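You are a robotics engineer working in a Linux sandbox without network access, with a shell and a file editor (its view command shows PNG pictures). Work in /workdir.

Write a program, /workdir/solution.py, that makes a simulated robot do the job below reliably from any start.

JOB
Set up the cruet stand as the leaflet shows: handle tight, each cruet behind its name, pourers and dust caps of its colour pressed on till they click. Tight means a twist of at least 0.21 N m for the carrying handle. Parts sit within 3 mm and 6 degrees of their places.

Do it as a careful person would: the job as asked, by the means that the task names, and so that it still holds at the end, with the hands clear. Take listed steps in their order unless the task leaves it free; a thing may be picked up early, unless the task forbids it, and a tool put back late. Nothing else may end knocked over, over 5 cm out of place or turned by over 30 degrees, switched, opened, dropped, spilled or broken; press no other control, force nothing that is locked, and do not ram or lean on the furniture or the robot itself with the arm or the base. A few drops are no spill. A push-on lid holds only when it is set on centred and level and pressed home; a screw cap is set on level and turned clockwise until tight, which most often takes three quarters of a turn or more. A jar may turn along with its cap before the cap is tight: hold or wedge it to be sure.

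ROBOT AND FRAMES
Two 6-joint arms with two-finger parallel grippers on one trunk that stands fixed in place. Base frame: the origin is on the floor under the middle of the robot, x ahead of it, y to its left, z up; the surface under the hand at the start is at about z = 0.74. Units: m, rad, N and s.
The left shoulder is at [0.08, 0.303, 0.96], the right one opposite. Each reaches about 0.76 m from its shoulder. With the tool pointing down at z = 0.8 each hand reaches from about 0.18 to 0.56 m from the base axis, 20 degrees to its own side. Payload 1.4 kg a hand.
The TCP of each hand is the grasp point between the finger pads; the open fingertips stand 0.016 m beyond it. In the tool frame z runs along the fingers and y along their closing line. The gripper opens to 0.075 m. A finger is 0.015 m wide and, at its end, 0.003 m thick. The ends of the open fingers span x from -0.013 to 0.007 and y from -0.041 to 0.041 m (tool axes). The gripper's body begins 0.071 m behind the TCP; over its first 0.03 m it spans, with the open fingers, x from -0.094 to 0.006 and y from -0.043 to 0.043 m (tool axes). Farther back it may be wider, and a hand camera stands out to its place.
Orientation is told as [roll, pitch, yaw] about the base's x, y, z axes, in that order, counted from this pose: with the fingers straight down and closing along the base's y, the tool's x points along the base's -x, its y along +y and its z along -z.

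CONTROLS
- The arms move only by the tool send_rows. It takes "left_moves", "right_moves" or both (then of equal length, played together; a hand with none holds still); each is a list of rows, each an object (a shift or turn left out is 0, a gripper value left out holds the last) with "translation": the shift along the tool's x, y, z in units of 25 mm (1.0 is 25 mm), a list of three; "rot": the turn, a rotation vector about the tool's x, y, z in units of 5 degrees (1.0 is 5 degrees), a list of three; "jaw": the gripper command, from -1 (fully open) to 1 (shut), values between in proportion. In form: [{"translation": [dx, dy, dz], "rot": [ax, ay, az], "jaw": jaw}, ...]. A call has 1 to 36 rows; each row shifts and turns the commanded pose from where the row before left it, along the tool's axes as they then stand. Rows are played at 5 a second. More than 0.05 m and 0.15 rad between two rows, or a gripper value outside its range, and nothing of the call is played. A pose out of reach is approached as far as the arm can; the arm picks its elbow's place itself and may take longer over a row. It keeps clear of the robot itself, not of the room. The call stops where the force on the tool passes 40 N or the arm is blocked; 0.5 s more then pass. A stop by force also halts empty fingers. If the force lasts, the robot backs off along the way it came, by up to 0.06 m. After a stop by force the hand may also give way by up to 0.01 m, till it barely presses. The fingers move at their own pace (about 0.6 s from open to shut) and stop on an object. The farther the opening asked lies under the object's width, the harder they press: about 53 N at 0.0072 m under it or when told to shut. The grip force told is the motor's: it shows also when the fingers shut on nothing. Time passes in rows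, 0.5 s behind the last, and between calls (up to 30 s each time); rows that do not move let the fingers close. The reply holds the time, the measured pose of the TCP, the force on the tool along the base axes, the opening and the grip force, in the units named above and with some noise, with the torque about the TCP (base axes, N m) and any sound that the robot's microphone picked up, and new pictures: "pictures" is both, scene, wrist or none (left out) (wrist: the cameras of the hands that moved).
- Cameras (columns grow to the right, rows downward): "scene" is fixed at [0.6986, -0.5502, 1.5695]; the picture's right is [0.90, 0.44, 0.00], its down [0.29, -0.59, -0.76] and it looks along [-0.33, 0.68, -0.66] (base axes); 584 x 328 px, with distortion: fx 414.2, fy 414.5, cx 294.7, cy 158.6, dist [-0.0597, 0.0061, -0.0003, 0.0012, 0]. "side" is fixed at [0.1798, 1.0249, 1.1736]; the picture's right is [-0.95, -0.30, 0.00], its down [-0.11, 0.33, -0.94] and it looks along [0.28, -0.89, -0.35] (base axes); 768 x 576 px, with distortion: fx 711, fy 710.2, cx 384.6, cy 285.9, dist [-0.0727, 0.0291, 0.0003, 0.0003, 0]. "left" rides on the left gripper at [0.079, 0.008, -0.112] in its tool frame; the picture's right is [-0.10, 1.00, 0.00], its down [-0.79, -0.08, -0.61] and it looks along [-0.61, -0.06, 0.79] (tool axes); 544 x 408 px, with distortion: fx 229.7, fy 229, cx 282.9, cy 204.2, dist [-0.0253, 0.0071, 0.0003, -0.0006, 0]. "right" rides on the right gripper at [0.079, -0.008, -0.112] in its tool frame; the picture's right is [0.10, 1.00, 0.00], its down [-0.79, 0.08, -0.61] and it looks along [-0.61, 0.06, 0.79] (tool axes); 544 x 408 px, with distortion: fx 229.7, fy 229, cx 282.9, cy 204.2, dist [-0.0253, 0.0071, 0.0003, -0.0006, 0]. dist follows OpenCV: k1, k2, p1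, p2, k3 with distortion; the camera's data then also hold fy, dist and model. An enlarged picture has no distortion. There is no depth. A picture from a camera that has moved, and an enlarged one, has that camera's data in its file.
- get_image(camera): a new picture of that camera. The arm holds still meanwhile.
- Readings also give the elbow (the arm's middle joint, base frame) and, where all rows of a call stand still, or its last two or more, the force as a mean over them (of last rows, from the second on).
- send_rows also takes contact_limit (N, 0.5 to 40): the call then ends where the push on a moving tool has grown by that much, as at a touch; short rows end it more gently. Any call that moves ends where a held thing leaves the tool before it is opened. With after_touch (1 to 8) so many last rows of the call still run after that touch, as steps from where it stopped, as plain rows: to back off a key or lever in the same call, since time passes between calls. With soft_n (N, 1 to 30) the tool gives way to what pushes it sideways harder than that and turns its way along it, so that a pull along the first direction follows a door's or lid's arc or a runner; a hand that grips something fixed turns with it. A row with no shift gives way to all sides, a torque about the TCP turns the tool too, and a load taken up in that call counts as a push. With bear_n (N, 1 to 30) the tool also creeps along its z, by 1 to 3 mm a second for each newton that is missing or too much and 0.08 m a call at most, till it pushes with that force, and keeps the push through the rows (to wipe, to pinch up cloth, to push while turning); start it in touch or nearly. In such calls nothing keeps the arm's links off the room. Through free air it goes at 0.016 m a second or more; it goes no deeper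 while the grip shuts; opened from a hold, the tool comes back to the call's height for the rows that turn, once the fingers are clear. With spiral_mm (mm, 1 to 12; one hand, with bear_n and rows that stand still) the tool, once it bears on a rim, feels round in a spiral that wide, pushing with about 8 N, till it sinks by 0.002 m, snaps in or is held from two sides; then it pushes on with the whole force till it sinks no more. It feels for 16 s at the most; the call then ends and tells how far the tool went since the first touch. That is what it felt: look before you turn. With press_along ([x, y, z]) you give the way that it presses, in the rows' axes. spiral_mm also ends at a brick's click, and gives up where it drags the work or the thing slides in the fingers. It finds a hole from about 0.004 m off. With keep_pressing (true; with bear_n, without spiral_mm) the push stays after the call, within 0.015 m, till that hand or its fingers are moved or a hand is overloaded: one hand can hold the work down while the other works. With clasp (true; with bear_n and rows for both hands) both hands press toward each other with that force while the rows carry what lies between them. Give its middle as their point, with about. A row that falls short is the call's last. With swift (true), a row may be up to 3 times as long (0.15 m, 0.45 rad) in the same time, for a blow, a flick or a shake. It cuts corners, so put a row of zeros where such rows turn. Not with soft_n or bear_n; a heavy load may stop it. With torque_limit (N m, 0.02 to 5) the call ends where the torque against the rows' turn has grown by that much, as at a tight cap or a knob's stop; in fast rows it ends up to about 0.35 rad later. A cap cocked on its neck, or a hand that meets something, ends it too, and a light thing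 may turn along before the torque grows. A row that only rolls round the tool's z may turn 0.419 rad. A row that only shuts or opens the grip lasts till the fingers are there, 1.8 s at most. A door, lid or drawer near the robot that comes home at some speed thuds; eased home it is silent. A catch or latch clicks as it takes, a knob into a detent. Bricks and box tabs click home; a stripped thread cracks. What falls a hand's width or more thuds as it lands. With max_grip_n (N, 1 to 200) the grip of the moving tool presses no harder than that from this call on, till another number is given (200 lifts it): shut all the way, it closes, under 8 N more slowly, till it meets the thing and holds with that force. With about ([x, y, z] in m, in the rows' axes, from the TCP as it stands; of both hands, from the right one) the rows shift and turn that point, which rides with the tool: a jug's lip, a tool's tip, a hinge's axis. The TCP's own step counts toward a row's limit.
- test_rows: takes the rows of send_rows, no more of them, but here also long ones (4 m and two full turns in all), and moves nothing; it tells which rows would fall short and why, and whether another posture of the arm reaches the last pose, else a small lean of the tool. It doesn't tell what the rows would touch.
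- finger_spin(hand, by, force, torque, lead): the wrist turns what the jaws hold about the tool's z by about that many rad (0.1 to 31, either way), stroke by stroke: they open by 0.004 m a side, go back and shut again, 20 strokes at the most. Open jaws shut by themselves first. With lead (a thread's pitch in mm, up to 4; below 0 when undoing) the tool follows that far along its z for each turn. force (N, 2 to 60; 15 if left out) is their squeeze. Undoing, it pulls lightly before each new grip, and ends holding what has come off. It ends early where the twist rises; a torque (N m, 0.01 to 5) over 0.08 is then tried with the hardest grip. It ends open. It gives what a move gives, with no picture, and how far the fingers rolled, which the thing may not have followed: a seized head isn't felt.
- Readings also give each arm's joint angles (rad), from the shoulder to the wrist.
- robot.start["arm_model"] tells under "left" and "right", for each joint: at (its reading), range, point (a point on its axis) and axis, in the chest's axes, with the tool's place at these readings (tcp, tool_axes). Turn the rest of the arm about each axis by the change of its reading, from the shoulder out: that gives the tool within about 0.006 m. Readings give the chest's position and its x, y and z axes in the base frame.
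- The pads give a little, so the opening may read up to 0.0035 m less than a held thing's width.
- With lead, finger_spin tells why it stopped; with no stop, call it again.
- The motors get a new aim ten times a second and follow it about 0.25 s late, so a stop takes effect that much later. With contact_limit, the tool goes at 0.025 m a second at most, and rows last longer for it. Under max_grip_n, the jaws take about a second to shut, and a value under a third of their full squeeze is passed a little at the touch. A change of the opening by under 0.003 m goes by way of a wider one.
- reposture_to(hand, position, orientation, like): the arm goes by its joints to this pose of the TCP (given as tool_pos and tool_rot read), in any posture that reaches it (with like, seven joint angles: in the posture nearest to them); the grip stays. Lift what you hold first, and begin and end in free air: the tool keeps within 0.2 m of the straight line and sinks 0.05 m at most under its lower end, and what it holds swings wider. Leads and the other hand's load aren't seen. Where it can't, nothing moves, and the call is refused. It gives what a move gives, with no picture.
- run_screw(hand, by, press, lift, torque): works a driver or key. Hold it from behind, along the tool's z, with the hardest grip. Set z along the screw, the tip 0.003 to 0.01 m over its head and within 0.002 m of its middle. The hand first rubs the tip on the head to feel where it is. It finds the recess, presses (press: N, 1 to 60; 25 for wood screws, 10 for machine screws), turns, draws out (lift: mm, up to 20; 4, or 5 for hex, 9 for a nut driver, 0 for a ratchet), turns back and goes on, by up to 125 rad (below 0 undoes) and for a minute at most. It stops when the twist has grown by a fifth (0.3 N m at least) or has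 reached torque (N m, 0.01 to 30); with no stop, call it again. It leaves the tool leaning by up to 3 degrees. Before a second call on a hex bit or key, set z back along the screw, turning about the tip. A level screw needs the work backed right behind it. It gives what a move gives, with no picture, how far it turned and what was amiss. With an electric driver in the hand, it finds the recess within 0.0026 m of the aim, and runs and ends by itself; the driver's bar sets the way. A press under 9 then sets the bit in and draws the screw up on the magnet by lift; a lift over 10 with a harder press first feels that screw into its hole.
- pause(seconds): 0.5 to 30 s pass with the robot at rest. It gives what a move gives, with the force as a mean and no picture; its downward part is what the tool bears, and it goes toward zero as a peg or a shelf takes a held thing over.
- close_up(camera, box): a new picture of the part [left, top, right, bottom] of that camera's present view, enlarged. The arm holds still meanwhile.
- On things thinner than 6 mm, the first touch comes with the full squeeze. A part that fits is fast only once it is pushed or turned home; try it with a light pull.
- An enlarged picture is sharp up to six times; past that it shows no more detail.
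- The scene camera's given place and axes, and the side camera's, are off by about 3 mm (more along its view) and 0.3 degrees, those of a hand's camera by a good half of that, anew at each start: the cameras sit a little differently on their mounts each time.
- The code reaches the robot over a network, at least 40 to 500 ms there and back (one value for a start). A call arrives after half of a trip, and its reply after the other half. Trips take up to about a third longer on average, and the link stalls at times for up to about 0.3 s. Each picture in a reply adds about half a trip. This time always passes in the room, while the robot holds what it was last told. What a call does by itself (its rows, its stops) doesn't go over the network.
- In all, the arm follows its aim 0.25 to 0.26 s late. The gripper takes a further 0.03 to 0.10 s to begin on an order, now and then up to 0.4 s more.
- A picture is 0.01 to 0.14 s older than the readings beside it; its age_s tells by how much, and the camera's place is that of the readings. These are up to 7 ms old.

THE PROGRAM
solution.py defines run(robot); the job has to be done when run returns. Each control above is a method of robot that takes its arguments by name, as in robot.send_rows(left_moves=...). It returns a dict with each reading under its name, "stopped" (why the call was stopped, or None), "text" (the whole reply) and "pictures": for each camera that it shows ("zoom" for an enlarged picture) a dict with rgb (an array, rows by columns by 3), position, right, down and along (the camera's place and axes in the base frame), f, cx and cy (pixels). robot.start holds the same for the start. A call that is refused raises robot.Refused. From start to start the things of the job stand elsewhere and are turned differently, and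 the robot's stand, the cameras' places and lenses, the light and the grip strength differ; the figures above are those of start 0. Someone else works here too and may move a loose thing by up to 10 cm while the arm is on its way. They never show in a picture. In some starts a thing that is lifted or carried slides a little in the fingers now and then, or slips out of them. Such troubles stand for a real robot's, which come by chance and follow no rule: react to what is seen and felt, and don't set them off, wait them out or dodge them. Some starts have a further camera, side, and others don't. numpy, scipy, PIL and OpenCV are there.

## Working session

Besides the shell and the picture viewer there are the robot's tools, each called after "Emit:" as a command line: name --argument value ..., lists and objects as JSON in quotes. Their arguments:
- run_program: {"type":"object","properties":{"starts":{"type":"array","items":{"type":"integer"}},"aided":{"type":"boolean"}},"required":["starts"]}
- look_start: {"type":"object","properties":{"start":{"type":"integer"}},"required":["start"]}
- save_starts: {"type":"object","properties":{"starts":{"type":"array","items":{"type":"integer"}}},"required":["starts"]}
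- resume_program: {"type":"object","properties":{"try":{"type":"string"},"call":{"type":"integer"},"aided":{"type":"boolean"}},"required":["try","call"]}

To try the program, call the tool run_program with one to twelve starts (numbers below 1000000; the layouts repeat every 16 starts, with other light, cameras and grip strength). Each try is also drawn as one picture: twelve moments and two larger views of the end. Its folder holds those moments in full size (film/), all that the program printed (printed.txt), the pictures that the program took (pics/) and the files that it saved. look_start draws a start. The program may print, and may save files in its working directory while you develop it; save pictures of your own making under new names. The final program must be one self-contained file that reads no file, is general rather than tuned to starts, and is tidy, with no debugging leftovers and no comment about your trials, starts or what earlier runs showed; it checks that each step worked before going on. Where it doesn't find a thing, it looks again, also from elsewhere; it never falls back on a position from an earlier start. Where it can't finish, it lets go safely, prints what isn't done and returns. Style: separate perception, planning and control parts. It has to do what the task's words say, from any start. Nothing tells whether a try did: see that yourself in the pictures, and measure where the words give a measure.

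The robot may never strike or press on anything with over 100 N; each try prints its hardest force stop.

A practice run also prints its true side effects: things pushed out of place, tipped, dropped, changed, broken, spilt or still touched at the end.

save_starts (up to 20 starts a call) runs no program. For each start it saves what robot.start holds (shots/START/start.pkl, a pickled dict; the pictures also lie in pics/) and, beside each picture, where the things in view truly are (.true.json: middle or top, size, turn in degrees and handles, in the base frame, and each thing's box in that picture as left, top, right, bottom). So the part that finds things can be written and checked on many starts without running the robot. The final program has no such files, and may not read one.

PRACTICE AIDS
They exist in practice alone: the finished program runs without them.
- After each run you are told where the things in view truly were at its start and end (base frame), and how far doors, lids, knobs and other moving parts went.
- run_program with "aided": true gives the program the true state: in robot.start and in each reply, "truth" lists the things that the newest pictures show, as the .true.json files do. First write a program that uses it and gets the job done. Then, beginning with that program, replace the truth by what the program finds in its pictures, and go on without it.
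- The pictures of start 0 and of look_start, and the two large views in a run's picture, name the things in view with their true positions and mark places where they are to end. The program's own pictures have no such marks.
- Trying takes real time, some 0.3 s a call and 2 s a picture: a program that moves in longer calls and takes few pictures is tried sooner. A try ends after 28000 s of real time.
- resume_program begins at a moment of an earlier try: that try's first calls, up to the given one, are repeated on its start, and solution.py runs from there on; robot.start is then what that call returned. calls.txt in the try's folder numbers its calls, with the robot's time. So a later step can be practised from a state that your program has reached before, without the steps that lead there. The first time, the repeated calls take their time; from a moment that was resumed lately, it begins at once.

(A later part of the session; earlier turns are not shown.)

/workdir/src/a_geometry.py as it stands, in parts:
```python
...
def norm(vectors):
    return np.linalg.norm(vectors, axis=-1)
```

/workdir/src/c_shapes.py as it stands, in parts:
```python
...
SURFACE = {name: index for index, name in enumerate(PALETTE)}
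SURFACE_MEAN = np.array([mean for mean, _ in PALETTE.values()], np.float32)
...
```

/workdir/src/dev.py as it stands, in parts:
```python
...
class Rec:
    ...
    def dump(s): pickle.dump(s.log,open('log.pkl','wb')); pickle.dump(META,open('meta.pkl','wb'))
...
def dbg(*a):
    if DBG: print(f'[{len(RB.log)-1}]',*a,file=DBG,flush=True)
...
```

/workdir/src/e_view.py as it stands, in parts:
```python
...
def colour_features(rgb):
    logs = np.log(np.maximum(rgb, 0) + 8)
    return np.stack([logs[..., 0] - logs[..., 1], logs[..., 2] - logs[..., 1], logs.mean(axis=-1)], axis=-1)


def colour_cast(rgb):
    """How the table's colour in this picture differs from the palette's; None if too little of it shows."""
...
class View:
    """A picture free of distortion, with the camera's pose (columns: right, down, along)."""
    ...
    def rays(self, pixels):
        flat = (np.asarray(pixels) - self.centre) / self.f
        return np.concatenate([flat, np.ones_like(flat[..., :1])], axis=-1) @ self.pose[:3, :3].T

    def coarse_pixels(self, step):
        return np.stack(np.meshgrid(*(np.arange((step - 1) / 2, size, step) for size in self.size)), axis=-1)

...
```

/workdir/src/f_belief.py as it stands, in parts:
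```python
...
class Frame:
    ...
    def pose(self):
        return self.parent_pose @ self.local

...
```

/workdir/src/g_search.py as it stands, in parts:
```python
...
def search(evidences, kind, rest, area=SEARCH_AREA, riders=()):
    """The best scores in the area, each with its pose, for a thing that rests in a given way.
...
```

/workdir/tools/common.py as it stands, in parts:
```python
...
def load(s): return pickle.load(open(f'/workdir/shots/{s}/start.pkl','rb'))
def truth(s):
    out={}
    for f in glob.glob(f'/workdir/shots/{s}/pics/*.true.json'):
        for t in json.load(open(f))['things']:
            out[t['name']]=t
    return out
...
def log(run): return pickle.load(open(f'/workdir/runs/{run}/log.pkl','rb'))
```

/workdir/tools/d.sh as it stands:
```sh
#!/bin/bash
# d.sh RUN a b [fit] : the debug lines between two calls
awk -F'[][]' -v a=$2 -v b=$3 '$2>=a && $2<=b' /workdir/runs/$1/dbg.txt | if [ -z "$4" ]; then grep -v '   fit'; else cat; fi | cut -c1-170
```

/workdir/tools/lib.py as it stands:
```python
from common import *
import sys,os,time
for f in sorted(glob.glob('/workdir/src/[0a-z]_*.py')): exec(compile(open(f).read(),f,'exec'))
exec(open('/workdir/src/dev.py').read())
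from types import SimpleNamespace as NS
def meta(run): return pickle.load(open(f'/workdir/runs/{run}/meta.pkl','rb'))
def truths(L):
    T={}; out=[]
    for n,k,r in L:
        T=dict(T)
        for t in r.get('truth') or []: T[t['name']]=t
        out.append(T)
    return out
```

```bash
cd /workdir/tools && ./d.sh 021_start92 368 602 fit | cut -c1-200
```

```text
[368]    fit right green pourer 0.77 [ 1.1 -1.6  0.1] green cruet 0.95 [ 1.  -1.1  0.1] base -1.00 [ 0.8 -0.9  0.4] guard -1.00 [ 0.8 -0.9  0.3]
[368] insert -> green pourer off [ 0.   0.  -0.5] turn [-0.   0.7 -0. ] fast True TRUE ([-0.5, 0.2, 0.0], 0, -159.0) snap
[368] mount -> 
[368] mount ===== red pourer
[368] pick red pourer right tilt 0.75 width 0.027600000000000003 cost 0.62
[373] suspects -> 1 []
[375]    fit right red pourer 0.92 [-0.1 -1.8  2.1]
[378]    fit right red pourer 0.96 [-0.1 -0.1  0.1]
[383]    fit right red pourer 0.85 [-0.3  0.1  0.8]
[383] pick -> w 0.0262
[387]    fit right red pourer 0.75 [ 0.3  0.3 -0.2] red cruet 0.80 [ 0.3 -0.  -0.7] base -1.00 [ 0.2 -0.  -0.6] guard 0.82 [ 0.2  0.  -0.5]
[388]    fit left red pourer 0.90 [ 0.3  0.2 -1.6] red cruet 0.82 [ 0.5 -0.2 -1.3] base -1.00 [ 0.4 -0.2 -1.3] guard -1.00 [ 0.4 -0.2 -1.4]
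[388] bring_over -> red pourer off [-0.7  3.2 34.9] turn [0.1 0.2 0. ] fast False TRUE ([1.0, 3.1, 35.0], 0, -49.0) 
[391]    fit right red pourer 0.78 [-0.   0.1 -0. ] red cruet 0.85 [0.1 1.  0.8] base -1.00 [0.1 0.9 0.9] guard 0.83 [0.  0.8 1. ]
[392]    fit left red pourer 0.84 [ 0.5  0.4 -0.3] red cruet 0.77 [ 0.6 -0.1 -0.2] base -1.00 [ 0.6 -0.1 -0.1] guard -1.00 [ 0.5 -0.1 -0.1]
[398] press -> 3 0 F [-0.6 -1.3  1.2]  red pourer off [ 0.5  1.9 15.3] turn [ 0.9 -0.5 -0. ] fast False TRUE ([3.1, 3.3, 16.0], 1, -48.0)
[399] press -> 3 1.5 F [3.8 2.3 4.8]  red pourer off [ 0.2  4.1 15.8] turn [ 0.7 -0.1 -0. ] fast False TRUE ([4.1, 4.3, 16.0], 1, -48.0)
[400] press -> 3 2.5 F [1.9 2.4 2.2]  red pourer off [-1.1  7.3 15.5] turn [ 0.2  0.  -0. ] fast False TRUE ([3.1, 11.3, 16.0], 0, -48.0)
[404]    fit right red pourer 0.77 [-0.  0. -0.] red cruet 0.78 [0.4 0.3 0.2] base -1.00 [0.3 0.2 0.2] guard 0.86 [0.2 0.1 0.2]
[405]    fit left red pourer 0.89 [ 0.2 -0.3 -0. ] red cruet 0.83 [ 0.6 -0.5  0.1] base -1.00 [ 0.6 -0.4  0. ] guard -1.00 [ 0.5 -0.4 -0. ]
[414] press -> 3 0 F [-0.8  0.2  1.9]  red pourer off [ 0.4  0.9 15. ] turn [ 0.2 -0.1  0. ] fast False TRUE ([3.1, 2.2, 16.0], 0, -48.0)
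[415] press -> 3 1.5 F [-1.6 -2.2  1.8]  red pourer off [ 0.4  0.7 15.1] turn [ 0.3 -0.2  0. ] fast False TRUE ([3.1, 2.2, 16.0], 0, -48.0)
[416] press -> 3 2.5 F [-0.4  0.3  1.3]  red pourer off [-1.   1.7 15.1] turn [ 0.  -0.4 -0. ] fast False TRUE ([1.1, 5.2, 16.0], 0, -47.0)
[419]    fit right red pourer 0.74 [0.  0.1 0. ] red cruet 0.82 [-0.4 -0.  -0.8] base -1.00 [-0.5 -0.2 -0.7] guard 0.84 [-0.4 -0.1 -0.8]
[420]    fit left red pourer 0.88 [ 0.1 -0.2  0.1] red cruet 0.83 [ 0.4 -0.4  0. ] base -1.00 [ 0.4 -0.3  0.1] guard -1.00 [ 0.3 -0.3  0.1]
[429] press -> 3 0 F [-0.5  0.3  1.4]  red pourer off [ 1.1  1.7 15.5] turn [ 0.3 -0.4  0. ] fast False TRUE ([4.2, 2.1, 16.0], 0, -48.0)
[430] press -> 3 1.5 F [ 0.6 -1.2  3.6]  red pourer off [ 3.3  2.1 15.7] turn [ 0.6 -0.   0. ] fast False TRUE ([5.2, 0.1, 16.0], 1, -48.0)
[431] press -> 3 2.5 F [-0.8  0.4  2.3]  red pourer off [ 4.6  3.8 15.5] turn [0.4 0.1 0. ] fast False TRUE ([8.2, 2.1, 16.0], 0, -48.0)
[435]    fit right red pourer 0.76 [0.  0.1 0. ] red cruet 0.85 [-0.4  1.4  0.3] base -1.00 [-0.7  1.2  0.4] guard 0.84 [-0.9  1.1  0.4]
[436]    fit left red pourer 0.87 [ 0.1 -0.  -0.1] red cruet 0.80 [ 0.4 -0.3 -0. ] base -1.00 [ 0.3 -0.2 -0. ] guard -1.00 [ 0.3 -0.2 -0.1]
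[446] press -> 3 0 F [-2.7 -2.   2.4]  red pourer off [ 0.4  1.3 15. ] turn [ 0.1 -0.4  0. ] fast False TRUE ([2.4, 1.7, 16.0], 0, -47.0)
[447] press -> 3 1.5 F [-3.7 -2.3  0.8]  red pourer off [ 0.   1.4 15.1] turn [ 0.4 -0.3  0. ] fast False TRUE ([2.4, 2.7, 16.0], 1, -48.0)
[448] press -> 3 2.5 F [4.9 2.7 4.9]  red pourer off [-0.1  6.7 15.1] turn [-0.   0.8 -0. ] fast False TRUE ([4.4, 6.7, 16.0], 1, -47.0)
[449] SETBACK the red pourer does not go in
[449] recover False
[453] suspects -> 3 []
[455]    fit right red pourer 0.74 [ 0.1  0.1 -0. ] red cruet 0.85 [ 0.3 -0.1  0.2] base -1.00 [ 0.2 -0.1  0.2] guard 0.84 [ 0.2 -0.1  0.2]
[456]    fit left red pourer 0.94 [-0.  -0.  -0.3] red cruet 0.83 [ 0.1 -0.3 -0.3] base -1.00 [ 0.1 -0.1 -0.1] guard -1.00 [ 0.1 -0.1 -0.2]
[456] bring_over -> red pourer off [-3.4  1.7 24.1] turn [ 0.9 -0.7  0. ] fast False TRUE ([-1.9, 2.9, 24.0], 1, -59.0) 
[459]    fit right red pourer 0.74 [-0.  0.  0.] red cruet 0.85 [ 0.7 -0.3  0.1] base -1.00 [ 0.7 -0.4  0.2] guard 0.89 [ 0.7 -0.4  0.2]
[460]    fit left red pourer 0.89 [-0.1  0.1 -0.1] red cruet 0.80 [ 0.1  0.1 -0.3] base -1.00 [ 0.   0.  -0.1] guard -1.00 [-0.   0.  -0.1]
[467] press -> 3 0 F [1.1 0.4 0.3]  red pourer off [-2.  -5.8  8.3] turn [ 1.3 -1.7  0. ] fast False TRUE ([-0.7, -1.1, 7.0], 2, -59.0)
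[471]    fit right red pourer 0.74 [0. 0. 0.] red cruet 0.84 [-0.6  0.7  0.1] base -1.00 [-0.7  0.5  0. ] guard 0.83 [-0.8  0.4 -0. ]
[472]    fit left red pourer 0.91 [ 0.1 -0.   0.1] red cruet 0.83 [0.4 0.1 0.1] base -1.00 [ 0.2 -0.   0. ] guard -1.00 [0.2 0.  0.1]
[480] press -> 3 0 F [0.6 0.8 1.6]  red pourer off [ 1.   1.2 15.6] turn [ 0.6 -0.4  0. ] fast False TRUE ([3.1, 1.8, 16.0], 1, -59.0)
[481] press -> 3 1.5 F [3.1 1.6 2.2]  red pourer off [ 1.8  0.7 15.4] turn [ 0.9 -0.2 -0. ] fast False TRUE ([4.1, 0.8, 16.0], 1, -59.0)
[482] press -> 3 2.5 F [1.1 1.4 1.9]  red pourer off [ 1.3  1.6 15.6] turn [ 0.8 -0.4  0. ] fast False TRUE ([2.1, 4.8, 16.0], 1, -59.0)
[486]    fit right red pourer 0.77 [ 0.  0. -0.] red cruet 0.83 [ 0.2 -1.1 -0.9] base -1.00 [ 0.  -1.  -0.8] guard 0.86 [ 0.1 -1.  -0.8]
[487]    fit left red pourer 0.92 [ 0.  -0.   0.2] red cruet 0.83 [ 0.3 -0.   0. ] base -1.00 [ 0.2 -0.   0.1] guard -1.00 [0.2 0.  0.1]
[497] press -> 3 0 F [3.2 1.  3.7]  red pourer off [ 1.5  3.2 16.2] turn [-0.3  0.5 -0. ] fast False TRUE ([4.2, 2.8, 16.0], 1, -59.0)
[498] press -> 3 1.5 F [-1.  -1.9  2.1]  red pourer off [ 2.8  3.1 15.6] turn [-0.1  0.8  0. ] fast False TRUE ([5.2, 2.8, 16.0], 1, -59.0)
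[499] press -> 3 2.5 F [-3.3 -2.4  0.5]  red pourer off [ 1.4  2.6 16.2] turn [ 0.1  0.5 -0. ] fast False TRUE ([3.2, 4.8, 16.0], 1, -59.0)
[502]    fit right red pourer 0.75 [0. 0. 0.] red cruet 0.82 [ 1.2 -0.7  0.3] base -1.00 [ 1.  -0.6  0.3] guard 0.84 [ 1.  -0.6  0.2]
[503]    fit left red pourer 0.95 [ 0.1  0.5 -0.3] red cruet 0.77 [-0.   0.1 -0.3] base -1.00 [-0.   0.1 -0.1] guard -1.00 [-0.1  0.1 -0.1]
[512] enter -> red pourer off [-0.5 -0.6  9.1] turn [ 0.8 -0.5  0. ] fast False TRUE ([1.3, -0.2, 9.0], 1, -59.0) 
[514] press -> 8 0 F [-3.4 -1.6  6.6]  red pourer off [-2.  -2.6 -1.1] turn [ 1.2 -1.4  0. ] fast False TRUE ([0.3, -0.2, 1.0], 1, -59.0)
[515] press -> 13 0 F [-1.3  0.  12.1] snap red pourer off [-1.7 -3.5 -4.3] turn [ 1.8 -2.   0. ] fast False TRUE ([1.3, 0.8, 0.0], 1, -59.0)
[515] click -> red pourer off [-1.7 -3.5 -4.3] turn [ 1.8 -2.   0. ] fast True TRUE ([1.3, 0.8, 0.0], 1, -59.0) snap
[519]    fit right red pourer 0.82 [ 1.9 -0.5  0.4] red cruet 0.69 [-0.6  0.4 -0.3] base -1.00 [-0.   0.1 -0.2] guard 0.84 [ 0.2 -0.  -0.1]
[520]    fit left red pourer 0.81 [ 0.9  1.5 -0.9] red cruet 0.97 [-0.9 -0.7 -0.4] base -1.00 [-0.1  0.1 -0.1] guard -1.00 [0.  0.3 0. ]
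[520] insert -> red pourer off [-0.2 -0.   2.9] turn [ 0.5 -0.2 -0. ] fast True TRUE ([0.8, 0.5, 0.0], 2, -59.0) snap
[523] suspects -> 3 []
[523] pick red pourer right tilt 0.90 width 0.027600000000000003 cost 0.86
[526] suspects -> 1 []
[528]    fit right red pourer 0.91 [-1.4 -1.3  0.6]
[533]    fit right red pourer 0.84 [-0.4  0.3  0.3]
[536] pick -> w 0.026
[538] press -> 8 0 F [-3.  -1.3  5.3]  red pourer off [-2.  -2.5  0.6] turn [ 0.8 -0.7 -0. ] fast False TRUE ([0.8, 0.5, 0.0], 3, -59.0)
[539] press -> 13 0 F [ 1.5  0.1 12.1]  red pourer off [-2.4 -4.  -2. ] turn [ 1.1 -0.9 -0. ] fast False TRUE ([0.8, 0.5, 0.0], 3, -59.0)
[540] SETBACK stopped in row 14 (right hand): the arm was blocked; the commanded pose is now the measured one
[540] press -> 18 2 F [-0.9 -0.2  2.6]  red pourer off [-2.4 -0.6  2.5] turn [ 0.4 -0.4 -0. ] fast False TRUE ([0.8, 1.5, 0.0], 3, -58.0)
[541] SETBACK stopped in row 18 (right hand): the arm was blocked; the commanded pose is now the measured one
[541] press -> 24 3 F [-3.7 -2.1  2. ]  red pourer off [-3.3 -0.1  1.9] turn [ 0.1 -0.4  0. ] fast False TRUE ([0.8, 1.5, 0.0], 3, -58.0)
[542]    fit right red pourer 0.70 [-0.6 -0.7 -0.3] red cruet 1.00 [-2.6  1.4  1. ] base -1.00 [-2.1  1.   0. ] guard 0.60 [-2.   1.1 -0.1]
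[543]    fit left red pourer 0.82 [0.8 0.4 1.3] red cruet 0.75 [ 0.7 -0.4  1.5] base -1.00 [ 0.6 -0.2  0.7] guard -1.00 [ 0.5 -0.1  0.8]
[543] confirm_entry -> red pourer off [-0.6 -0.2  0.4] turn [-0.2 -1.5  0. ] fast False TRUE ([0.4, 1.1, 0.1], 3, -58.0) 
[543] click -> red pourer off [-0.6 -0.2  0.4] turn [-0.2 -1.5  0. ] fast False TRUE ([0.4, 1.1, 0.1], 3, -58.0) 
[547]    fit right red pourer 0.87 [ 1.1 -0.5  0.4] red cruet 0.90 [0.6 0.4 1.1] base -1.00 [0.9 0.2 0.5] guard 0.78 [1.  0.2 0.2]
[548]    fit left red pourer 0.81 [ 0.1  1.  -0.5] red cruet 0.75 [-0.3 -0.2  0. ] base -1.00 [-0.1  0.1 -0.1] guard -1.00 [-0.2  0.  -0.1]
[548] insert -> red pourer off [-0.1 -0.2 -0.1] turn [ 0.3 -0.2 -0. ] fast False TRUE ([-0.0, 1.1, 0.1], 3, -58.0) 
[551] suspects -> 3 []
[551] pick red pourer right tilt 0.90 width 0.027600000000000003 cost 0.86
[554] suspects -> 1 []
[556]    fit right red pourer 0.94 [ 0.2 -1.5  0.6]
[562]    fit right red pourer 0.90 [-0.7 -0.3 -0.8]
[567] pick -> w 0.026
[569] press -> 8 0 F [3.7 1.8 9.3]  red pourer off [ 0.5 -4.  -3.9] turn [ 0.7 -0.4 -0. ] fast False TRUE ([-0.0, 0.1, 0.1], 3, -57.0)
[570] press -> 13 0 F [-3.2 -1.3 11.8]  red pourer off [-0.6 -5.5 -7.1] turn [ 0.7 -0.5 -0. ] fast False TRUE ([-0.0, 1.1, 0.1], 3, -57.0)
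[571] SETBACK stopped in row 14 (right hand): the arm was blocked; the commanded pose is now the measured one
[571] press -> 18 2 F [0.4 0.8 2.2]  red pourer off [-1.7 -1.3 -2. ] turn [-0.8  0.3  0. ] fast False TRUE ([-0.0, 1.1, 0.1], 3, -57.0)
[572] SETBACK stopped in row 18 (right hand): the arm was blocked; the commanded pose is now the measured one
[572] press -> 24 3 F [-2.1 -1.3  2.1]  red pourer off [-3.1 -0.1 -2.4] turn [-2.1  0.8  0. ] fast False TRUE ([-0.0, 1.1, 0.1], 3, -58.0)
[573]    fit right red pourer 0.76 [-0.4  0.8  0.9] red cruet 1.00 [-1.9  0.8 -0.3] base -1.00 [-1.6  0.6 -0.4] guard -1.00 [-1.4  0.6 -0.4]
[574]    fit left red pourer 0.69 [ 0.2 -1.   1.1] red cruet 0.75 [ 0.3 -0.2  0.6] base -1.00 [-0.  -0.2  0.1] guard -1.00 [ 0.  -0.1  0.2]
[574] confirm_entry -> red pourer off [-0.7 -0.6 -0.6] turn [ 1.5 -1.2 -0. ] fast False TRUE ([-0.3, 0.8, 0.1], 3, -58.0) 
[574] click -> red pourer off [-0.7 -0.6 -0.6] turn [ 1.5 -1.2 -0. ] fast False TRUE ([-0.3, 0.8, 0.1], 3, -58.0) 
[578]    fit right red pourer 0.95 [ 1.7 -0.9  1.2] red cruet 0.93 [1.4 0.  0.8] base -1.00 [1.6 0.1 0.8] guard 0.80 [1.6 0.  0.8]
[579]    fit left red pourer 0.79 [ 0.3  2.2 -1. ] red cruet 0.80 [-0.3  0.  -0.3] base -1.00 [-0.1  0.1 -0. ] guard -1.00 [-0.1  0.2 -0.1]
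[579] insert -> red pourer off [-0.2 -0.1 -0.3] turn [ 0.2  0.  -0. ] fast False TRUE ([-0.4, 0.9, 0.1], 3, -58.0) 
[582] suspects -> 3 []
[582] pick red pourer right tilt 0.90 width 0.027600000000000003 cost 0.86
[585] suspects -> 1 []
[587]    fit right red pourer 0.93 [ 0.3 -1.7  1. ]
[593]    fit right red pourer 0.86 [-0.7 -0.6 -1. ]
[598] pick -> w 0.0265
[600] press -> 8 0 F [-2.6 -0.5  6.5]  red pourer off [-2.8 -4.  -4.6] turn [ 0.3 -1.4  0. ] fast False TRUE ([-0.4, 0.9, 0.1], 3, -58.0)
[601] press -> 13 0 F [-2.5 -1.7 11. ]  red pourer off [-2.6 -5.  -7.4] turn [ 0.8 -1.9  0. ] fast False TRUE ([-0.4, 0.9, 0.1], 3, -58.0)
[602] SETBACK stopped in row 14 (right hand): the arm was blocked; the commanded pose is now the measured one
[602] press -> 18 2 F [-0.9 -0.4  1.5]  red pourer off [-2.3 -2.2 -3.1] turn [-0.4 -1.4  0.1] fast False TRUE ([-0.4, 0.9, 0.1], 3, -58.0)
```

```bash
cd /workdir/tools && cat > entries.py <<'E'
import sys,glob,re,collections
S=collections.defaultdict(list)
for f in sorted(sum((glob.glob(f'/workdir/runs/{a}_start*/dbg.txt') for a in sys.argv[1:]),[])):
    n=0; part=None; tilt=None
    for l in open(f):
        m=re.search(r'pick (.*?) (left|right) tilt (\S+)',l)
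        if m: part,hand,tilt=m.groups(); n=0
        if 'press -> 3 2.5' in l: n+=1
        if 'enter ->' in l:
            S[part.split()[-1]].append(n)
            if n>1: print(f.split('/')[-2],l.split()[0],part,hand,tilt,n)
            n=0
for k,v in S.items(): print(k,sorted(collections.Counter(v).items()))
E
python entries.py 016 017 019 020 021; ./d.sh 021_start91 411 520 fit | cut -c1-200
```

```text
016_start50 [387] red cruet left 1.05 3
016_start63 [192] handle right 0.90 2
017_start54 [336] green cruet left 0.15 2
020_start88 [864] green cap left 1.05 2
021_start92 [360] green pourer left 0.75 2
021_start92 [512] red pourer right 0.75 6
021_start94 [536] green pourer right 0.60 6
guard [(0, 35)]
handle [(0, 28), (1, 5), (2, 1)]
cruet [(0, 130), (1, 4), (2, 1), (3, 1)]
pourer [(0, 57), (1, 6), (2, 1), (6, 2)]
cap [(0, 61), (1, 1), (2, 1)]
[411]    fit left green pourer 0.33 [0. 0. 0.] green cruet 0.33 [0. 0. 0.] base -1.00 [0. 0. 0.] guard -1.00 [0. 0. 0.]
[411] insert -> green pourer off [ 0.4  1.2 -0.6] turn [-0.5  0.1  0. ] fast True TRUE ([-0.2, 1.2, 0.0], 0, -5.0) snap
[411] mount -> 
[411] mount ===== red pourer
[411] pick red pourer left tilt 0.45 width 0.027600000000000003 cost 0.32
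[415] suspects -> 1 []
[417]    fit left red pourer 0.38 [0. 0. 0.]
[417] SETBACK the red pourer is not where it was
[417] recover False
[423] suspects -> 3 []
[426] examine red pourer ['left', 'right', 'scene'] [(0.73, [0.448, -0.132, 0.768], 0), (0.56, [0.45, -0.133, 0.769], 13), (0.55, [0.449, -0.133, 0.769], 11), (0.54, [0.4
[429]    fit left red pourer 0.37 [0. 0. 0.]
[429]    fit right red pourer 0.78 [-3.1 -0.7 -2. ]
[429]    fit scene red pourer 0.93 [ 1.4 -0.8 -0.6]
[429]    fit left red pourer 0.28 [0. 0. 0.]
[429]    fit right red pourer 0.60 [-4.3  1.4 -3. ]
[429]    fit scene red pourer 0.34 [0. 0. 0.]
[429]    fit left red pourer 0.36 [0. 0. 0.]
[429]    fit right red pourer 0.70 [-3.7  0.7 -3.3]
[429]    fit scene red pourer 0.74 [ 1.3 -1.1  0.5]
[429]    fit left red pourer 0.20 [0. 0. 0.]
[429]    fit right red pourer 0.53 [-4.7  0.2 -3.7]
[429]    fit scene red pourer 0.30 [0. 0. 0.]
[429]    fit left red pourer 0.35 [0. 0. 0.]
[429]    fit right red pourer 0.83 [-3.7  0.5 -0.3]
[429]    fit scene red pourer 0.94 [ 3.   1.5 -0.8]
[429] examine -> trust 1.08 [ 0.45 -0.13  0.77] 0
[429] find_again -> red pourer  [ 0.45 -0.13  0.77] lean 0 err [ 3.2 -5.6  0.2]
[429] pick red pourer left tilt 0.60 width 0.027600000000000003 cost 0.54
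[433] suspects -> 1 []
[435]    fit left red pourer 0.44 [1.4 0.9 2. ]
[438]    fit left red pourer 0.43 [0.1 0.4 0.1]
[444]    fit left red pourer 0.32 [0. 0. 0.]
[444]    fit left red pourer 0.31 [0. 0. 0.]
[444] SETBACK the red pourer does not show in the hand
[444] recover True
[444] set_down [ 0.45 -0.13  0.77]
[446] press -> 1.5 0 F [-2.1  4.3  0.4]  red pourer off [  87.6  203.5 -116.8] turn [-0.3 -0.   0. ] fast False TRUE ([-13.3, -221.2, -116.0], 1, -86.0)
[452] suspects -> 3 []
[455] examine red pourer ['left', 'scene'] [(0.51, [0.447, -0.13, 0.769], 0), (0.36, [0.446, -0.134, 0.785], 160), (0.35, [0.446, -0.134, 0.784], 160), (0.35, [0.445, -0.
[457]    fit left red pourer 0.43 [ 1.1 -0.6 -0.4]
[457]    fit scene red pourer 0.93 [-0.6 -0.8  0.4]
[457]    fit left red pourer 0.23 [0. 0. 0.]
[457]    fit scene red pourer 0.62 [ 1.7  4.5 -4. ]
[457]    fit left red pourer 0.21 [0. 0. 0.]
[457]    fit scene red pourer 0.63 [ 1.2  4.5 -3.5]
[457]    fit left red pourer 0.20 [0. 0. 0.]
[457]    fit scene red pourer 0.62 [ 2.4  4.1 -3.7]
[457] examine -> trust 0.66 [ 0.45 -0.13  0.77] 0
[457] find_again -> red pourer  [ 0.45 -0.13  0.77] lean 0 err [ 3.4 -3.7  0.7]
[457] pick red pourer left tilt 0.60 width 0.027600000000000003 cost 0.50
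[460] suspects -> 1 []
[462]    fit left red pourer 0.44 [-0.3  0.3 -0.4]
[466]    fit left red pourer 0.44 [0.4 0.4 0. ]
[472]    fit left red pourer 0.30 [0. 0. 0.]
[472]    fit left red pourer 0.30 [0. 0. 0.]
[472] SETBACK the red pourer does not show in the hand
[472] recover True
[472] set_down [ 0.45 -0.13  0.77]
[476] press -> 1.5 0 F [-4.1  7.3 -0.1]  red pourer off [  87.   204.7 -104.6] turn [ 0.2  0.6 -0. ] fast False TRUE ([-12.3, -220.2, -116.0], 1, -79.0)
[482] suspects -> 3 []
[485] examine red pourer ['left'] [(0.58, [0.448, -0.13, 0.78], 0), (0.43, [0.447, -0.13, 0.774], 10), (0.43, [0.449, -0.13, 0.774], 23), (0.4, [0.449, -0.129, 0.772], 21
[486]    fit left red pourer 0.39 [0. 0. 0.]
[486]    fit left red pourer 0.21 [0. 0. 0.]
[486]    fit left red pourer 0.27 [0. 0. 0.]
[486]    fit left red pourer 0.29 [0. 0. 0.]
[486] examine -> trust 0.04 [ 0.45 -0.13  0.78] 0
[486] find_again -> red pourer LOST [ 0.45 -0.13  0.78] lean 0 err [ 4.  -5.2 12.2]
[486] look_closer red pourer
[491] examine red pourer ['left', 'right', 'scene'] [(0.52, [0.447, -0.133, 0.767], 37), (0.51, [0.447, -0.132, 0.768], 36), (0.51, [0.447, -0.132, 0.769], 32), (0.31, [0
[494]    fit left red pourer 0.11 [0. 0. 0.]
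[494]    fit right red pourer 0.81 [-0.6  3.4  0.4]
[494]    fit scene red pourer 0.92 [ 0.3 -0.6 -0.6]
[494]    fit left red pourer 0.11 [0. 0. 0.]
[494]    fit right red pourer 0.78 [-0.8  4.5 -1.7]
[494]    fit scene red pourer 0.92 [ 0.3 -1.7  0.7]
[494]    fit left red pourer 0.20 [0. 0. 0.]
[494]    fit right red pourer 0.77 [-0.9  4.  -2.1]
[494]    fit scene red pourer 0.92 [ 0.3 -1.8  0.7]
[494]    fit left red pourer 0.38 [0. 0. 0.]
[494]    fit right red pourer 0.80 [-0.3 -2.7  0.2]
[494]    fit scene red pourer 0.94 [ 0.4  0.4 -0.3]
[494] examine -> trust 1.07 [ 0.45 -0.13  0.77] 0
[494] find_again -> red pourer  [ 0.45 -0.13  0.77] lean 0 err [ 3.2 -4.5  0.2]
[494] pick red pourer left tilt 0.60 width 0.027600000000000003 cost 0.52
[498] suspects -> 1 ['red pourer']
[499]    fit left red pourer 0.46 [-0.5  0.1 -0.1]
[501]    fit left red pourer 0.43 [-0.2 -0.1 -0. ]
[506]    fit left red pourer 0.45 [ 1.1 -0.1  0.9]
[511]    fit left red pourer 0.28 [0. 0. 0.]
[511]    fit left red pourer 0.28 [0. 0. 0.]
[511] SETBACK the red pourer does not show in the hand
[511] recover True
[511] set_down [ 0.45 -0.13  0.77]
[517] press -> 1.5 0 F [ 0.7 -1.2 -0.1]  red pourer off [  87.8  202.  -117.1] turn [-0.3  0.3 -0. ] fast False TRUE ([-14.3, -219.2, -116.0], 0, -79.0)
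```

```bash
cd /workdir/tools && cat show.py | head -30; python show.py 021_start91 411 417 438 444 429; python - <<'E'
from lib import *
L=pickle.load(open('/workdir/runs/021_start91/log.pkl','rb'))
st=L[0][2]
for n,p in st['pictures'].items(): print(n,colour_cast(p['rgb'][...,:3]))
for i in (415,417,438,444,411):
    for n,p in L[i][2]['pictures'].items(): print(i,n,colour_cast(p['rgb'][...,:3]))
E
grep "fit left" ../runs/021_start91/dbg.txt | sed 's/\[[-0-9. ]*\]//g' | awk '{$1=$1};1' | head -70 | tail -55 | cut -c9-80 | paste - - 
```

```text
from lib import *
run=sys.argv[1]; L=pickle.load(open(f'/workdir/runs/{run}/log.pkl','rb')); M=meta(run); ims=[]
for i in map(int,sys.argv[2:]):
    p=L[i][2]['pictures']; k=list(p)[0]; f=f'/workdir/runs/{run}/fit/{i:04d}.jpg'
    im=cv2.imread(f) if os.path.exists(f) else np.ascontiguousarray(p[k]['rgb'][:,:,2::-1])
    im=cv2.resize(im,(544,int(im.shape[0]*544/im.shape[1])))[:420]; im=np.pad(im,((0,420-im.shape[0]),(0,0),(0,0)))
    cv2.putText(im,f"{i} {L[i][1].get('camera')}",(5,20),0,.7,(0,255,255),2); ims.append(im)
while len(ims)%3: ims.append(ims[0]*0)
cv2.imwrite('/workdir/v/a.jpg',np.vstack([np.hstack(ims[i:i+3]) for i in range(0,len(ims),3)]))
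scene [-0.01  0.    0.15]
right [-0.01  0.01  0.03]
left None
side [-0.02  0.01  0.03]
415 left None
417 zoom None
438 zoom None
444 zoom None
411 zoom None
 guard 0.35 base 0.26	 guard 0.35 base 0.26
 guard 0.34 base 0.32	 guard 0.34 base 0.32
 guard 0.32 base 0.30	 guard 0.32 base 0.29
 guard 0.31 base 0.33	 guard 0.31 base 0.33
 handle 0.46 base 0.59 guard 0.42	 handle 0.42 base 0.64 guard 0.42
 handle 0.41 base -1.00 guard 0.40	 handle 0.41 base -1.00 guard 0.41
 handle 0.40 base -1.00 guard 0.41	 handle 0.42 base -1.00 guard 0.41
 handle 0.41 base -1.00 guard 0.41	 handle 0.39 base -1.00 guard 0.41
 handle 0.40 base -1.00 guard 0.41	 handle 0.38 base -1.00 guard 0.40
 handle 0.41 base -1.00 guard 0.40	 handle 0.40 base -1.00 guard 0.41
 handle 0.39 base -1.00 guard 0.41	 handle 0.36 base -1.00 guard 0.40
 handle 0.39 base -1.00 guard 0.40	 handle 0.37 base -1.00 guard 0.40
 handle 0.39 base -1.00 guard 0.40	 handle 0.38 base -1.00 guard 0.39
 green cruet 0.45 base 0.27 guard 0.32	 green cruet 0.48 base 0.28 guard 0.38
 green cruet 0.41 base 0.29 guard 0.30	 green cruet 0.45 base 0.29 guard 0.30
 green cruet 0.39 base 0.28 guard 0.30	 red cruet 0.91
 red cruet 0.92	 red cruet 0.89
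 red cruet 0.67 base 0.33 guard 0.22	 red cruet 0.67 base 0.33 guard 0.12
 red cruet 0.67 base 0.34 guard 0.13	 red cruet 0.67 base 0.34 guard 0.14
 red cruet 0.54 base 0.34 guard 0.29	 red cruet 0.54 base 0.27 guard 0.10
 red cruet 0.53 base 0.32 guard 0.34	 red cruet 0.53 base 0.35 guard 0.23
 red cruet 0.49 base 0.34 guard 0.31	 red cruet 0.49 base 0.34 guard 0.11
 green pourer 0.25 green cruet 0.25 base -1.00 guard -1.00	 green pourer 0.27 green cruet 0.32 base -1.00 guard -1.00
 green pourer 0.33 green cruet 0.33 base -1.00 guard -1.00	 red pourer 0.38
 red pourer 0.37	 red pourer 0.28
 red pourer 0.36	 red pourer 0.20
 red pourer 0.35	 red pourer 0.44
 red pourer 0.43	
```

View /workdir/v/a.jpg

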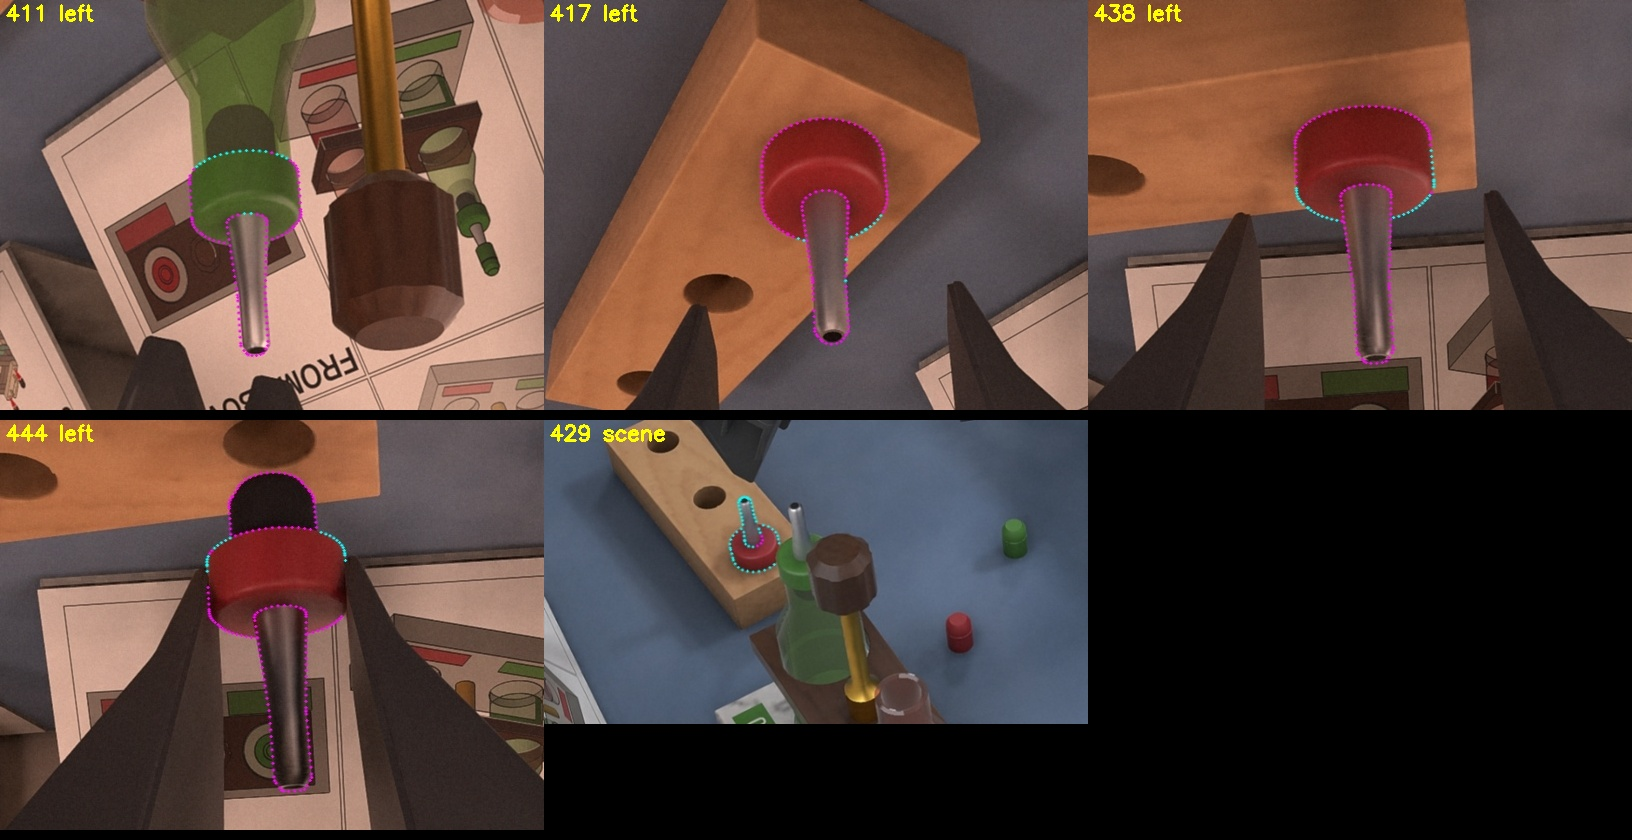

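Emit:
save_starts --starts '[500,501,502,503,504,505,506,507,508,509,510,511,512,513,514,515,516,517,518,519]'

```text
shots/500: start.pkl, pics/000_scene.true.json, pics/000_right.true.json, pics/000_left.true.json, pics/000_side.true.json
shots/501: start.pkl, pics/000_scene.true.json, pics/000_right.true.json, pics/000_left.true.json, pics/000_side.true.json
shots/502: start.pkl, pics/000_scene.true.json, pics/000_right.true.json, pics/000_left.true.json, pics/000_side.true.json
shots/503: start.pkl, pics/000_scene.true.json, pics/000_right.true.json, pics/000_left.true.json, pics/000_side.true.json
shots/504: start.pkl, pics/000_scene.true.json, pics/000_right.true.json, pics/000_left.true.json, pics/000_side.true.json
shots/505: start.pkl, pics/000_scene.true.json, pics/000_right.true.json, pics/000_left.true.json, pics/000_side.true.json
shots/506: start.pkl, pics/000_scene.true.json, pics/000_right.true.json, pics/000_left.true.json, pics/000_side.true.json
shots/507: start.pkl, pics/000_scene.true.json, pics/000_right.true.json, pics/000_left.true.json, pics/000_side.true.json
shots/508: start.pkl, pics/000_scene.true.json, pics/000_right.true.json, pics/000_left.true.json, pics/000_side.true.json
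shots/509: start.pkl, pics/000_scene.true.json, pics/000_right.true.json, pics/000_left.true.json, pics/000_side.true.json
shots/510: start.pkl, pics/000_scene.true.json, pics/000_right.true.json, pics/000_left.true.json, pics/000_side.true.json
shots/511: start.pkl, pics/000_scene.true.json, pics/000_right.true.json, pics/000_left.true.json, pics/000_side.true.json
shots/512: start.pkl, pics/000_scene.true.json, pics/000_right.true.json, pics/000_left.true.json, pics/000_side.true.json
shots/513: start.pkl, pics/000_scene.true.json, pics/000_right.true.json, pics/000_left.true.json, pics/000_side.true.json
shots/514: start.pkl, pics/000_scene.true.json, pics/000_right.true.json, pics/000_left.true.json, pics/000_side.true.json
shots/515: start.pkl, pics/000_scene.true.json, pics/000_right.true.json, pics/000_left.true.json, pics/000_side.true.json
shots/516: start.pkl, pics/000_scene.true.json, pics/000_right.true.json, pics/000_left.true.json, pics/000_side.true.json
shots/517: start.pkl, pics/000_scene.true.json, pics/000_right.true.json, pics/000_left.true.json, pics/000_side.true.json
shots/518: start.pkl, pics/000_scene.true.json, pics/000_right.true.json, pics/000_left.true.json, pics/000_side.true.json
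shots/519: start.pkl, pics/000_scene.true.json, pics/000_right.true.json, pics/000_left.true.json, pics/000_side.true.json
```

Emit:
save_starts --starts '[520,521,522,523,524,525,526,527,528,529,530,531,532,533,534,535,536,537,538,539]'

```text
shots/520: start.pkl, pics/000_scene.true.json, pics/000_right.true.json, pics/000_left.true.json, pics/000_side.true.json
shots/521: start.pkl, pics/000_scene.true.json, pics/000_right.true.json, pics/000_left.true.json, pics/000_side.true.json
shots/522: start.pkl, pics/000_scene.true.json, pics/000_right.true.json, pics/000_left.true.json, pics/000_side.true.json
shots/523: start.pkl, pics/000_scene.true.json, pics/000_right.true.json, pics/000_left.true.json, pics/000_side.true.json
shots/524: start.pkl, pics/000_scene.true.json, pics/000_right.true.json, pics/000_left.true.json, pics/000_side.true.json
shots/525: start.pkl, pics/000_scene.true.json, pics/000_right.true.json, pics/000_left.true.json, pics/000_side.true.json
shots/526: start.pkl, pics/000_scene.true.json, pics/000_right.true.json, pics/000_left.true.json, pics/000_side.true.json
shots/527: start.pkl, pics/000_scene.true.json, pics/000_right.true.json, pics/000_left.true.json, pics/000_side.true.json
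shots/528: start.pkl, pics/000_scene.true.json, pics/000_right.true.json, pics/000_left.true.json, pics/000_side.true.json
shots/529: start.pkl, pics/000_scene.true.json, pics/000_right.true.json, pics/000_left.true.json, pics/000_side.true.json
shots/530: start.pkl, pics/000_scene.true.json, pics/000_right.true.json, pics/000_left.true.json, pics/000_side.true.json
shots/531: start.pkl, pics/000_scene.true.json, pics/000_right.true.json, pics/000_left.true.json, pics/000_side.true.json
shots/532: start.pkl, pics/000_scene.true.json, pics/000_right.true.json, pics/000_left.true.json, pics/000_side.true.json
shots/533: start.pkl, pics/000_scene.true.json, pics/000_right.true.json, pics/000_left.true.json, pics/000_side.true.json
shots/534: start.pkl, pics/000_scene.true.json, pics/000_right.true.json, pics/000_left.true.json, pics/000_side.true.json
shots/535: start.pkl, pics/000_scene.true.json, pics/000_right.true.json, pics/000_left.true.json, pics/000_side.true.json
shots/536: start.pkl, pics/000_scene.true.json, pics/000_right.true.json, pics/000_left.true.json, pics/000_side.true.json
shots/537: start.pkl, pics/000_scene.true.json, pics/000_right.true.json, pics/000_left.true.json, pics/000_side.true.json
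shots/538: start.pkl, pics/000_scene.true.json, pics/000_right.true.json, pics/000_left.true.json, pics/000_side.true.json
shots/539: start.pkl, pics/000_scene.true.json, pics/000_right.true.json, pics/000_left.true.json, pics/000_side.true.json
```

Emit:
save_starts --starts '[540,541,542,543,544,545,546,547,548,549,550,551,552,553,554,555,556,557,558,559]'

```text
shots/540: start.pkl, pics/000_scene.true.json, pics/000_right.true.json, pics/000_left.true.json, pics/000_side.true.json
shots/541: start.pkl, pics/000_scene.true.json, pics/000_right.true.json, pics/000_left.true.json, pics/000_side.true.json
shots/542: start.pkl, pics/000_scene.true.json, pics/000_right.true.json, pics/000_left.true.json, pics/000_side.true.json
shots/543: start.pkl, pics/000_scene.true.json, pics/000_right.true.json, pics/000_left.true.json, pics/000_side.true.json
shots/544: start.pkl, pics/000_scene.true.json, pics/000_right.true.json, pics/000_left.true.json, pics/000_side.true.json
shots/545: start.pkl, pics/000_scene.true.json, pics/000_right.true.json, pics/000_left.true.json, pics/000_side.true.json
shots/546: start.pkl, pics/000_scene.true.json, pics/000_right.true.json, pics/000_left.true.json, pics/000_side.true.json
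shots/547: start.pkl, pics/000_scene.true.json, pics/000_right.true.json, pics/000_left.true.json, pics/000_side.true.json
shots/548: start.pkl, pics/000_scene.true.json, pics/000_right.true.json, pics/000_left.true.json, pics/000_side.true.json
shots/549: start.pkl, pics/000_scene.true.json, pics/000_right.true.json, pics/000_left.true.json, pics/000_side.true.json
shots/550: start.pkl, pics/000_scene.true.json, pics/000_right.true.json, pics/000_left.true.json, pics/000_side.true.json
shots/551: start.pkl, pics/000_scene.true.json, pics/000_right.true.json, pics/000_left.true.json, pics/000_side.true.json
shots/552: start.pkl, pics/000_scene.true.json, pics/000_right.true.json, pics/000_left.true.json, pics/000_side.true.json
shots/553: start.pkl, pics/000_scene.true.json, pics/000_right.true.json, pics/000_left.true.json, pics/000_side.true.json
shots/554: start.pkl, pics/000_scene.true.json, pics/000_right.true.json, pics/000_left.true.json, pics/000_side.true.json
shots/555: start.pkl, pics/000_scene.true.json, pics/000_right.true.json, pics/000_left.true.json, pics/000_side.true.json
shots/556: start.pkl, pics/000_scene.true.json, pics/000_right.true.json, pics/000_left.true.json, pics/000_side.true.json
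shots/557: start.pkl, pics/000_scene.true.json, pics/000_right.true.json, pics/000_left.true.json, pics/000_side.true.json
shots/558: start.pkl, pics/000_scene.true.json, pics/000_right.true.json, pics/000_left.true.json, pics/000_side.true.json
shots/559: start.pkl, pics/000_scene.true.json, pics/000_right.true.json, pics/000_left.true.json, pics/000_side.true.json
```

```bash
cd /workdir && cat tools/common.py; ls shots | wc -l; ls runs | wc -l; ls runs/*/log.pkl | wc -l
```

```text
import pickle, json, glob, numpy as np, cv2
def load(s): return pickle.load(open(f'/workdir/shots/{s}/start.pkl','rb'))
def truth(s):
    out={}
    for f in glob.glob(f'/workdir/shots/{s}/pics/*.true.json'):
        for t in json.load(open(f))['things']:
            out[t['name']]=t
    return out
def save(name,rgb): cv2.imwrite('/workdir/v/'+name,cv2.cvtColor(np.ascontiguousarray(rgb),cv2.COLOR_RGB2BGR))
def grid(ims,n):
    h=max(i.shape[0] for i in ims); w=max(i.shape[1] for i in ims)
    rows=(len(ims)+n-1)//n
    o=np.zeros((rows*h,n*w,3),np.uint8)
    for k,i in enumerate(ims):
        o[k//n*h:k//n*h+i.shape[0],k%n*w:k%n*w+i.shape[1]]=i
    return o
def log(run): return pickle.load(open(f'/workdir/runs/{run}/log.pkl','rb'))
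76
116
102
```

```bash
cd /workdir/tools && cat > castlib.py <<'E'
from lib import *
def table_truth(p,T):
    """median features of the pixels that show the table between the parts"""
    v=View(p); pts=np.array([t['centre'][:2] for n,t in T.items() if 'leaflet' not in n and t['centre'][2]<.81],np.float32)
    hull=cv2.convexHull(pts); px=v.coarse_pixels(4); r=v.rays(px); s=(.74-v.pose[2,3])/r[...,2]; xy=v.pose[:2,3]+r[...,:2]*s[...,None]
    m=np.array([[cv2.pointPolygonTest(hull,(float(a),float(b)),False)>0 for a,b in row] for row in xy])&(s>0)
    f=colour_features(cv2.blur(v.rgb,(5,5))[2::4,2::4]); m=m[:f.shape[0],:f.shape[1]]; g=f[:m.shape[0],:m.shape[1]][m]
    if len(g)<100: return None
    b=g[:,1]-g[:,0]; g=g[b>np.quantile(b,.9)-.08]
    return np.median(g,0)-SURFACE_MEAN[SURFACE['table']]
E
cat > /tmp/c.py <<'E'
from castlib import *
import matplotlib; 
E
cat > /tmp/c.py <<'E'
from castlib import *
D=[]
for s in sorted(int(x) for x in os.listdir('/workdir/shots')):
    st=load(s); T=truth(s)
    for n,p in st['pictures'].items():
        t=table_truth(p,T); c=colour_cast(p['rgb'][...,:3]); D.append((s,n,t,c))
pickle.dump(D,open('/tmp/casts.pk','wb'))
for n in ('scene','side','left','right'):
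    A=np.array([t for s,m,t,c in D if m==n and t is not None]); print(n,len(A),A.mean(0),A.std(0),A.min(0),A.max(0),'None:',sum(c is None for s,m,t,c in D if m==n))
for s,n,t,c in D:
    if t is not None and (c is None or norm((c/(.8,.8,.6)-t)[:2])>.04): print(s,n,t,None if c is None else c/(.8,.8,.6))
E
PYTHONPATH=.:$PYTHONPATH python /tmp/c.py
```

```text
scene 76 [ 0.   -0.    0.09] [0.03 0.03 0.1 ] [-0.11 -0.07 -0.18] [0.06 0.05 0.3 ] None: 1
side 76 [ 0.01 -0.02  0.08] [0.03 0.03 0.09] [-0.09 -0.07 -0.16] [0.09 0.05 0.35] None: 6
left 76 [ 0.   -0.01  0.09] [0.02 0.02 0.11] [-0.06 -0.07 -0.18] [0.05 0.06 0.31] None: 0
right 76 [ 0.01 -0.01  0.15] [0.03 0.03 0.13] [-0.09 -0.11 -0.1 ] [0.16 0.05 0.47] None: 2
1 side [ 0.05 -0.05  0.11] None
4 scene [ 0.06 -0.07 -0.07] None
9 side [ 0.08 -0.03 -0.12] None
517 side [ 0.03 -0.07  0.1 ] None
528 right [ 0.16 -0.11  0.32] None
534 side [ 0.06 -0.05  0.15] None
536 side [ 0.09 -0.07  0.13] None
546 right [ 0.1  -0.08  0.03] None
555 side [ 0.05 -0.02  0.17] None
```

```bash
cd /workdir/tools && cat > /tmp/c.py <<'E'
from castlib import *
for run in sys.argv[1:]:
    L=log(run); T=truths(L)[12]; out={}
    for i,(n,k,r) in enumerate(L):
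        if n in('start','get_image'):
            for c,p in r['pictures'].items():
                t=table_truth(p,T)
                if t is not None: out.setdefault(c,[]).append(t)
    for c,A in out.items(): A=np.array(A); print(run,c,len(A),'first',A[0],'mean',A.mean(0),'sd',A.std(0).round(3),A.min(0),A.max(0))
    del L
E
PYTHONPATH=.:$PYTHONPATH python /tmp/c.py 021_start91 020_start86 021_start92
```

```text
021_start91 scene 47 first [-0.03  0.01  0.27] mean [-0.03  0.01  0.3 ] sd [0.   0.   0.01] [-0.03  0.01  0.27] [-0.03  0.01  0.31]
021_start91 right 52 first [-0.02  0.01  0.18] mean [-0.01  0.01  0.13] sd [0.   0.   0.07] [-0.02  0.   -0.07] [-0.    0.02  0.29]
021_start91 left 67 first [ 0.19 -0.11  0.17] mean [ 0.2  -0.11 -0.02] sd [0.   0.   0.08] [ 0.19 -0.12 -0.19] [ 0.21 -0.1   0.23]
021_start91 side 1 first [-0.03  0.02  0.15] mean [-0.03  0.02  0.15] sd [0. 0. 0.] [-0.03  0.02  0.15] [-0.03  0.02  0.15]
020_start86 scene 20 first [ 0.05 -0.03  0.09] mean [ 0.06 -0.04  0.09] sd [0.   0.   0.03] [ 0.05 -0.04  0.01] [ 0.06 -0.03  0.13]
020_start86 right 25 first [ 0.1  -0.08  0.1 ] mean [ 0.1  -0.08 -0.01] sd [0.01 0.01 0.08] [ 0.08 -0.11 -0.3 ] [ 0.12 -0.05  0.1 ]
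020_start86 left 25 first [ 0.05 -0.03  0.06] mean [ 0.05 -0.03  0.04] sd [0.01 0.01 0.08] [ 0.04 -0.05 -0.13] [ 0.07 -0.01  0.14]
020_start86 side 16 first [-0.   -0.02  0.25] mean [-0.   -0.02  0.23] sd [0.   0.   0.02] [-0.   -0.02  0.19] [ 0.   -0.02  0.25]
021_start92 scene 14 first [-0.04  0.02  0.32] mean [-0.04  0.02  0.38] sd [0.   0.   0.02] [-0.04  0.02  0.32] [-0.04  0.02  0.4 ]
021_start92 right 52 first [-0.01 -0.03  0.49] mean [-0.02 -0.02  0.57] sd [0.   0.   0.07] [-0.02 -0.03  0.19] [-0.   -0.02  0.67]
021_start92 left 20 first [-0.03  0.06  0.38] mean [-0.03  0.06  0.22] sd [0.   0.   0.09] [-0.03  0.05  0.08] [-0.02  0.06  0.38]
021_start92 side 1 first [-0.03  0.02  0.19] mean [-0.03  0.02  0.19] sd [0. 0. 0.] [-0.03  0.02  0.19] [-0.03  0.02  0.19]
```

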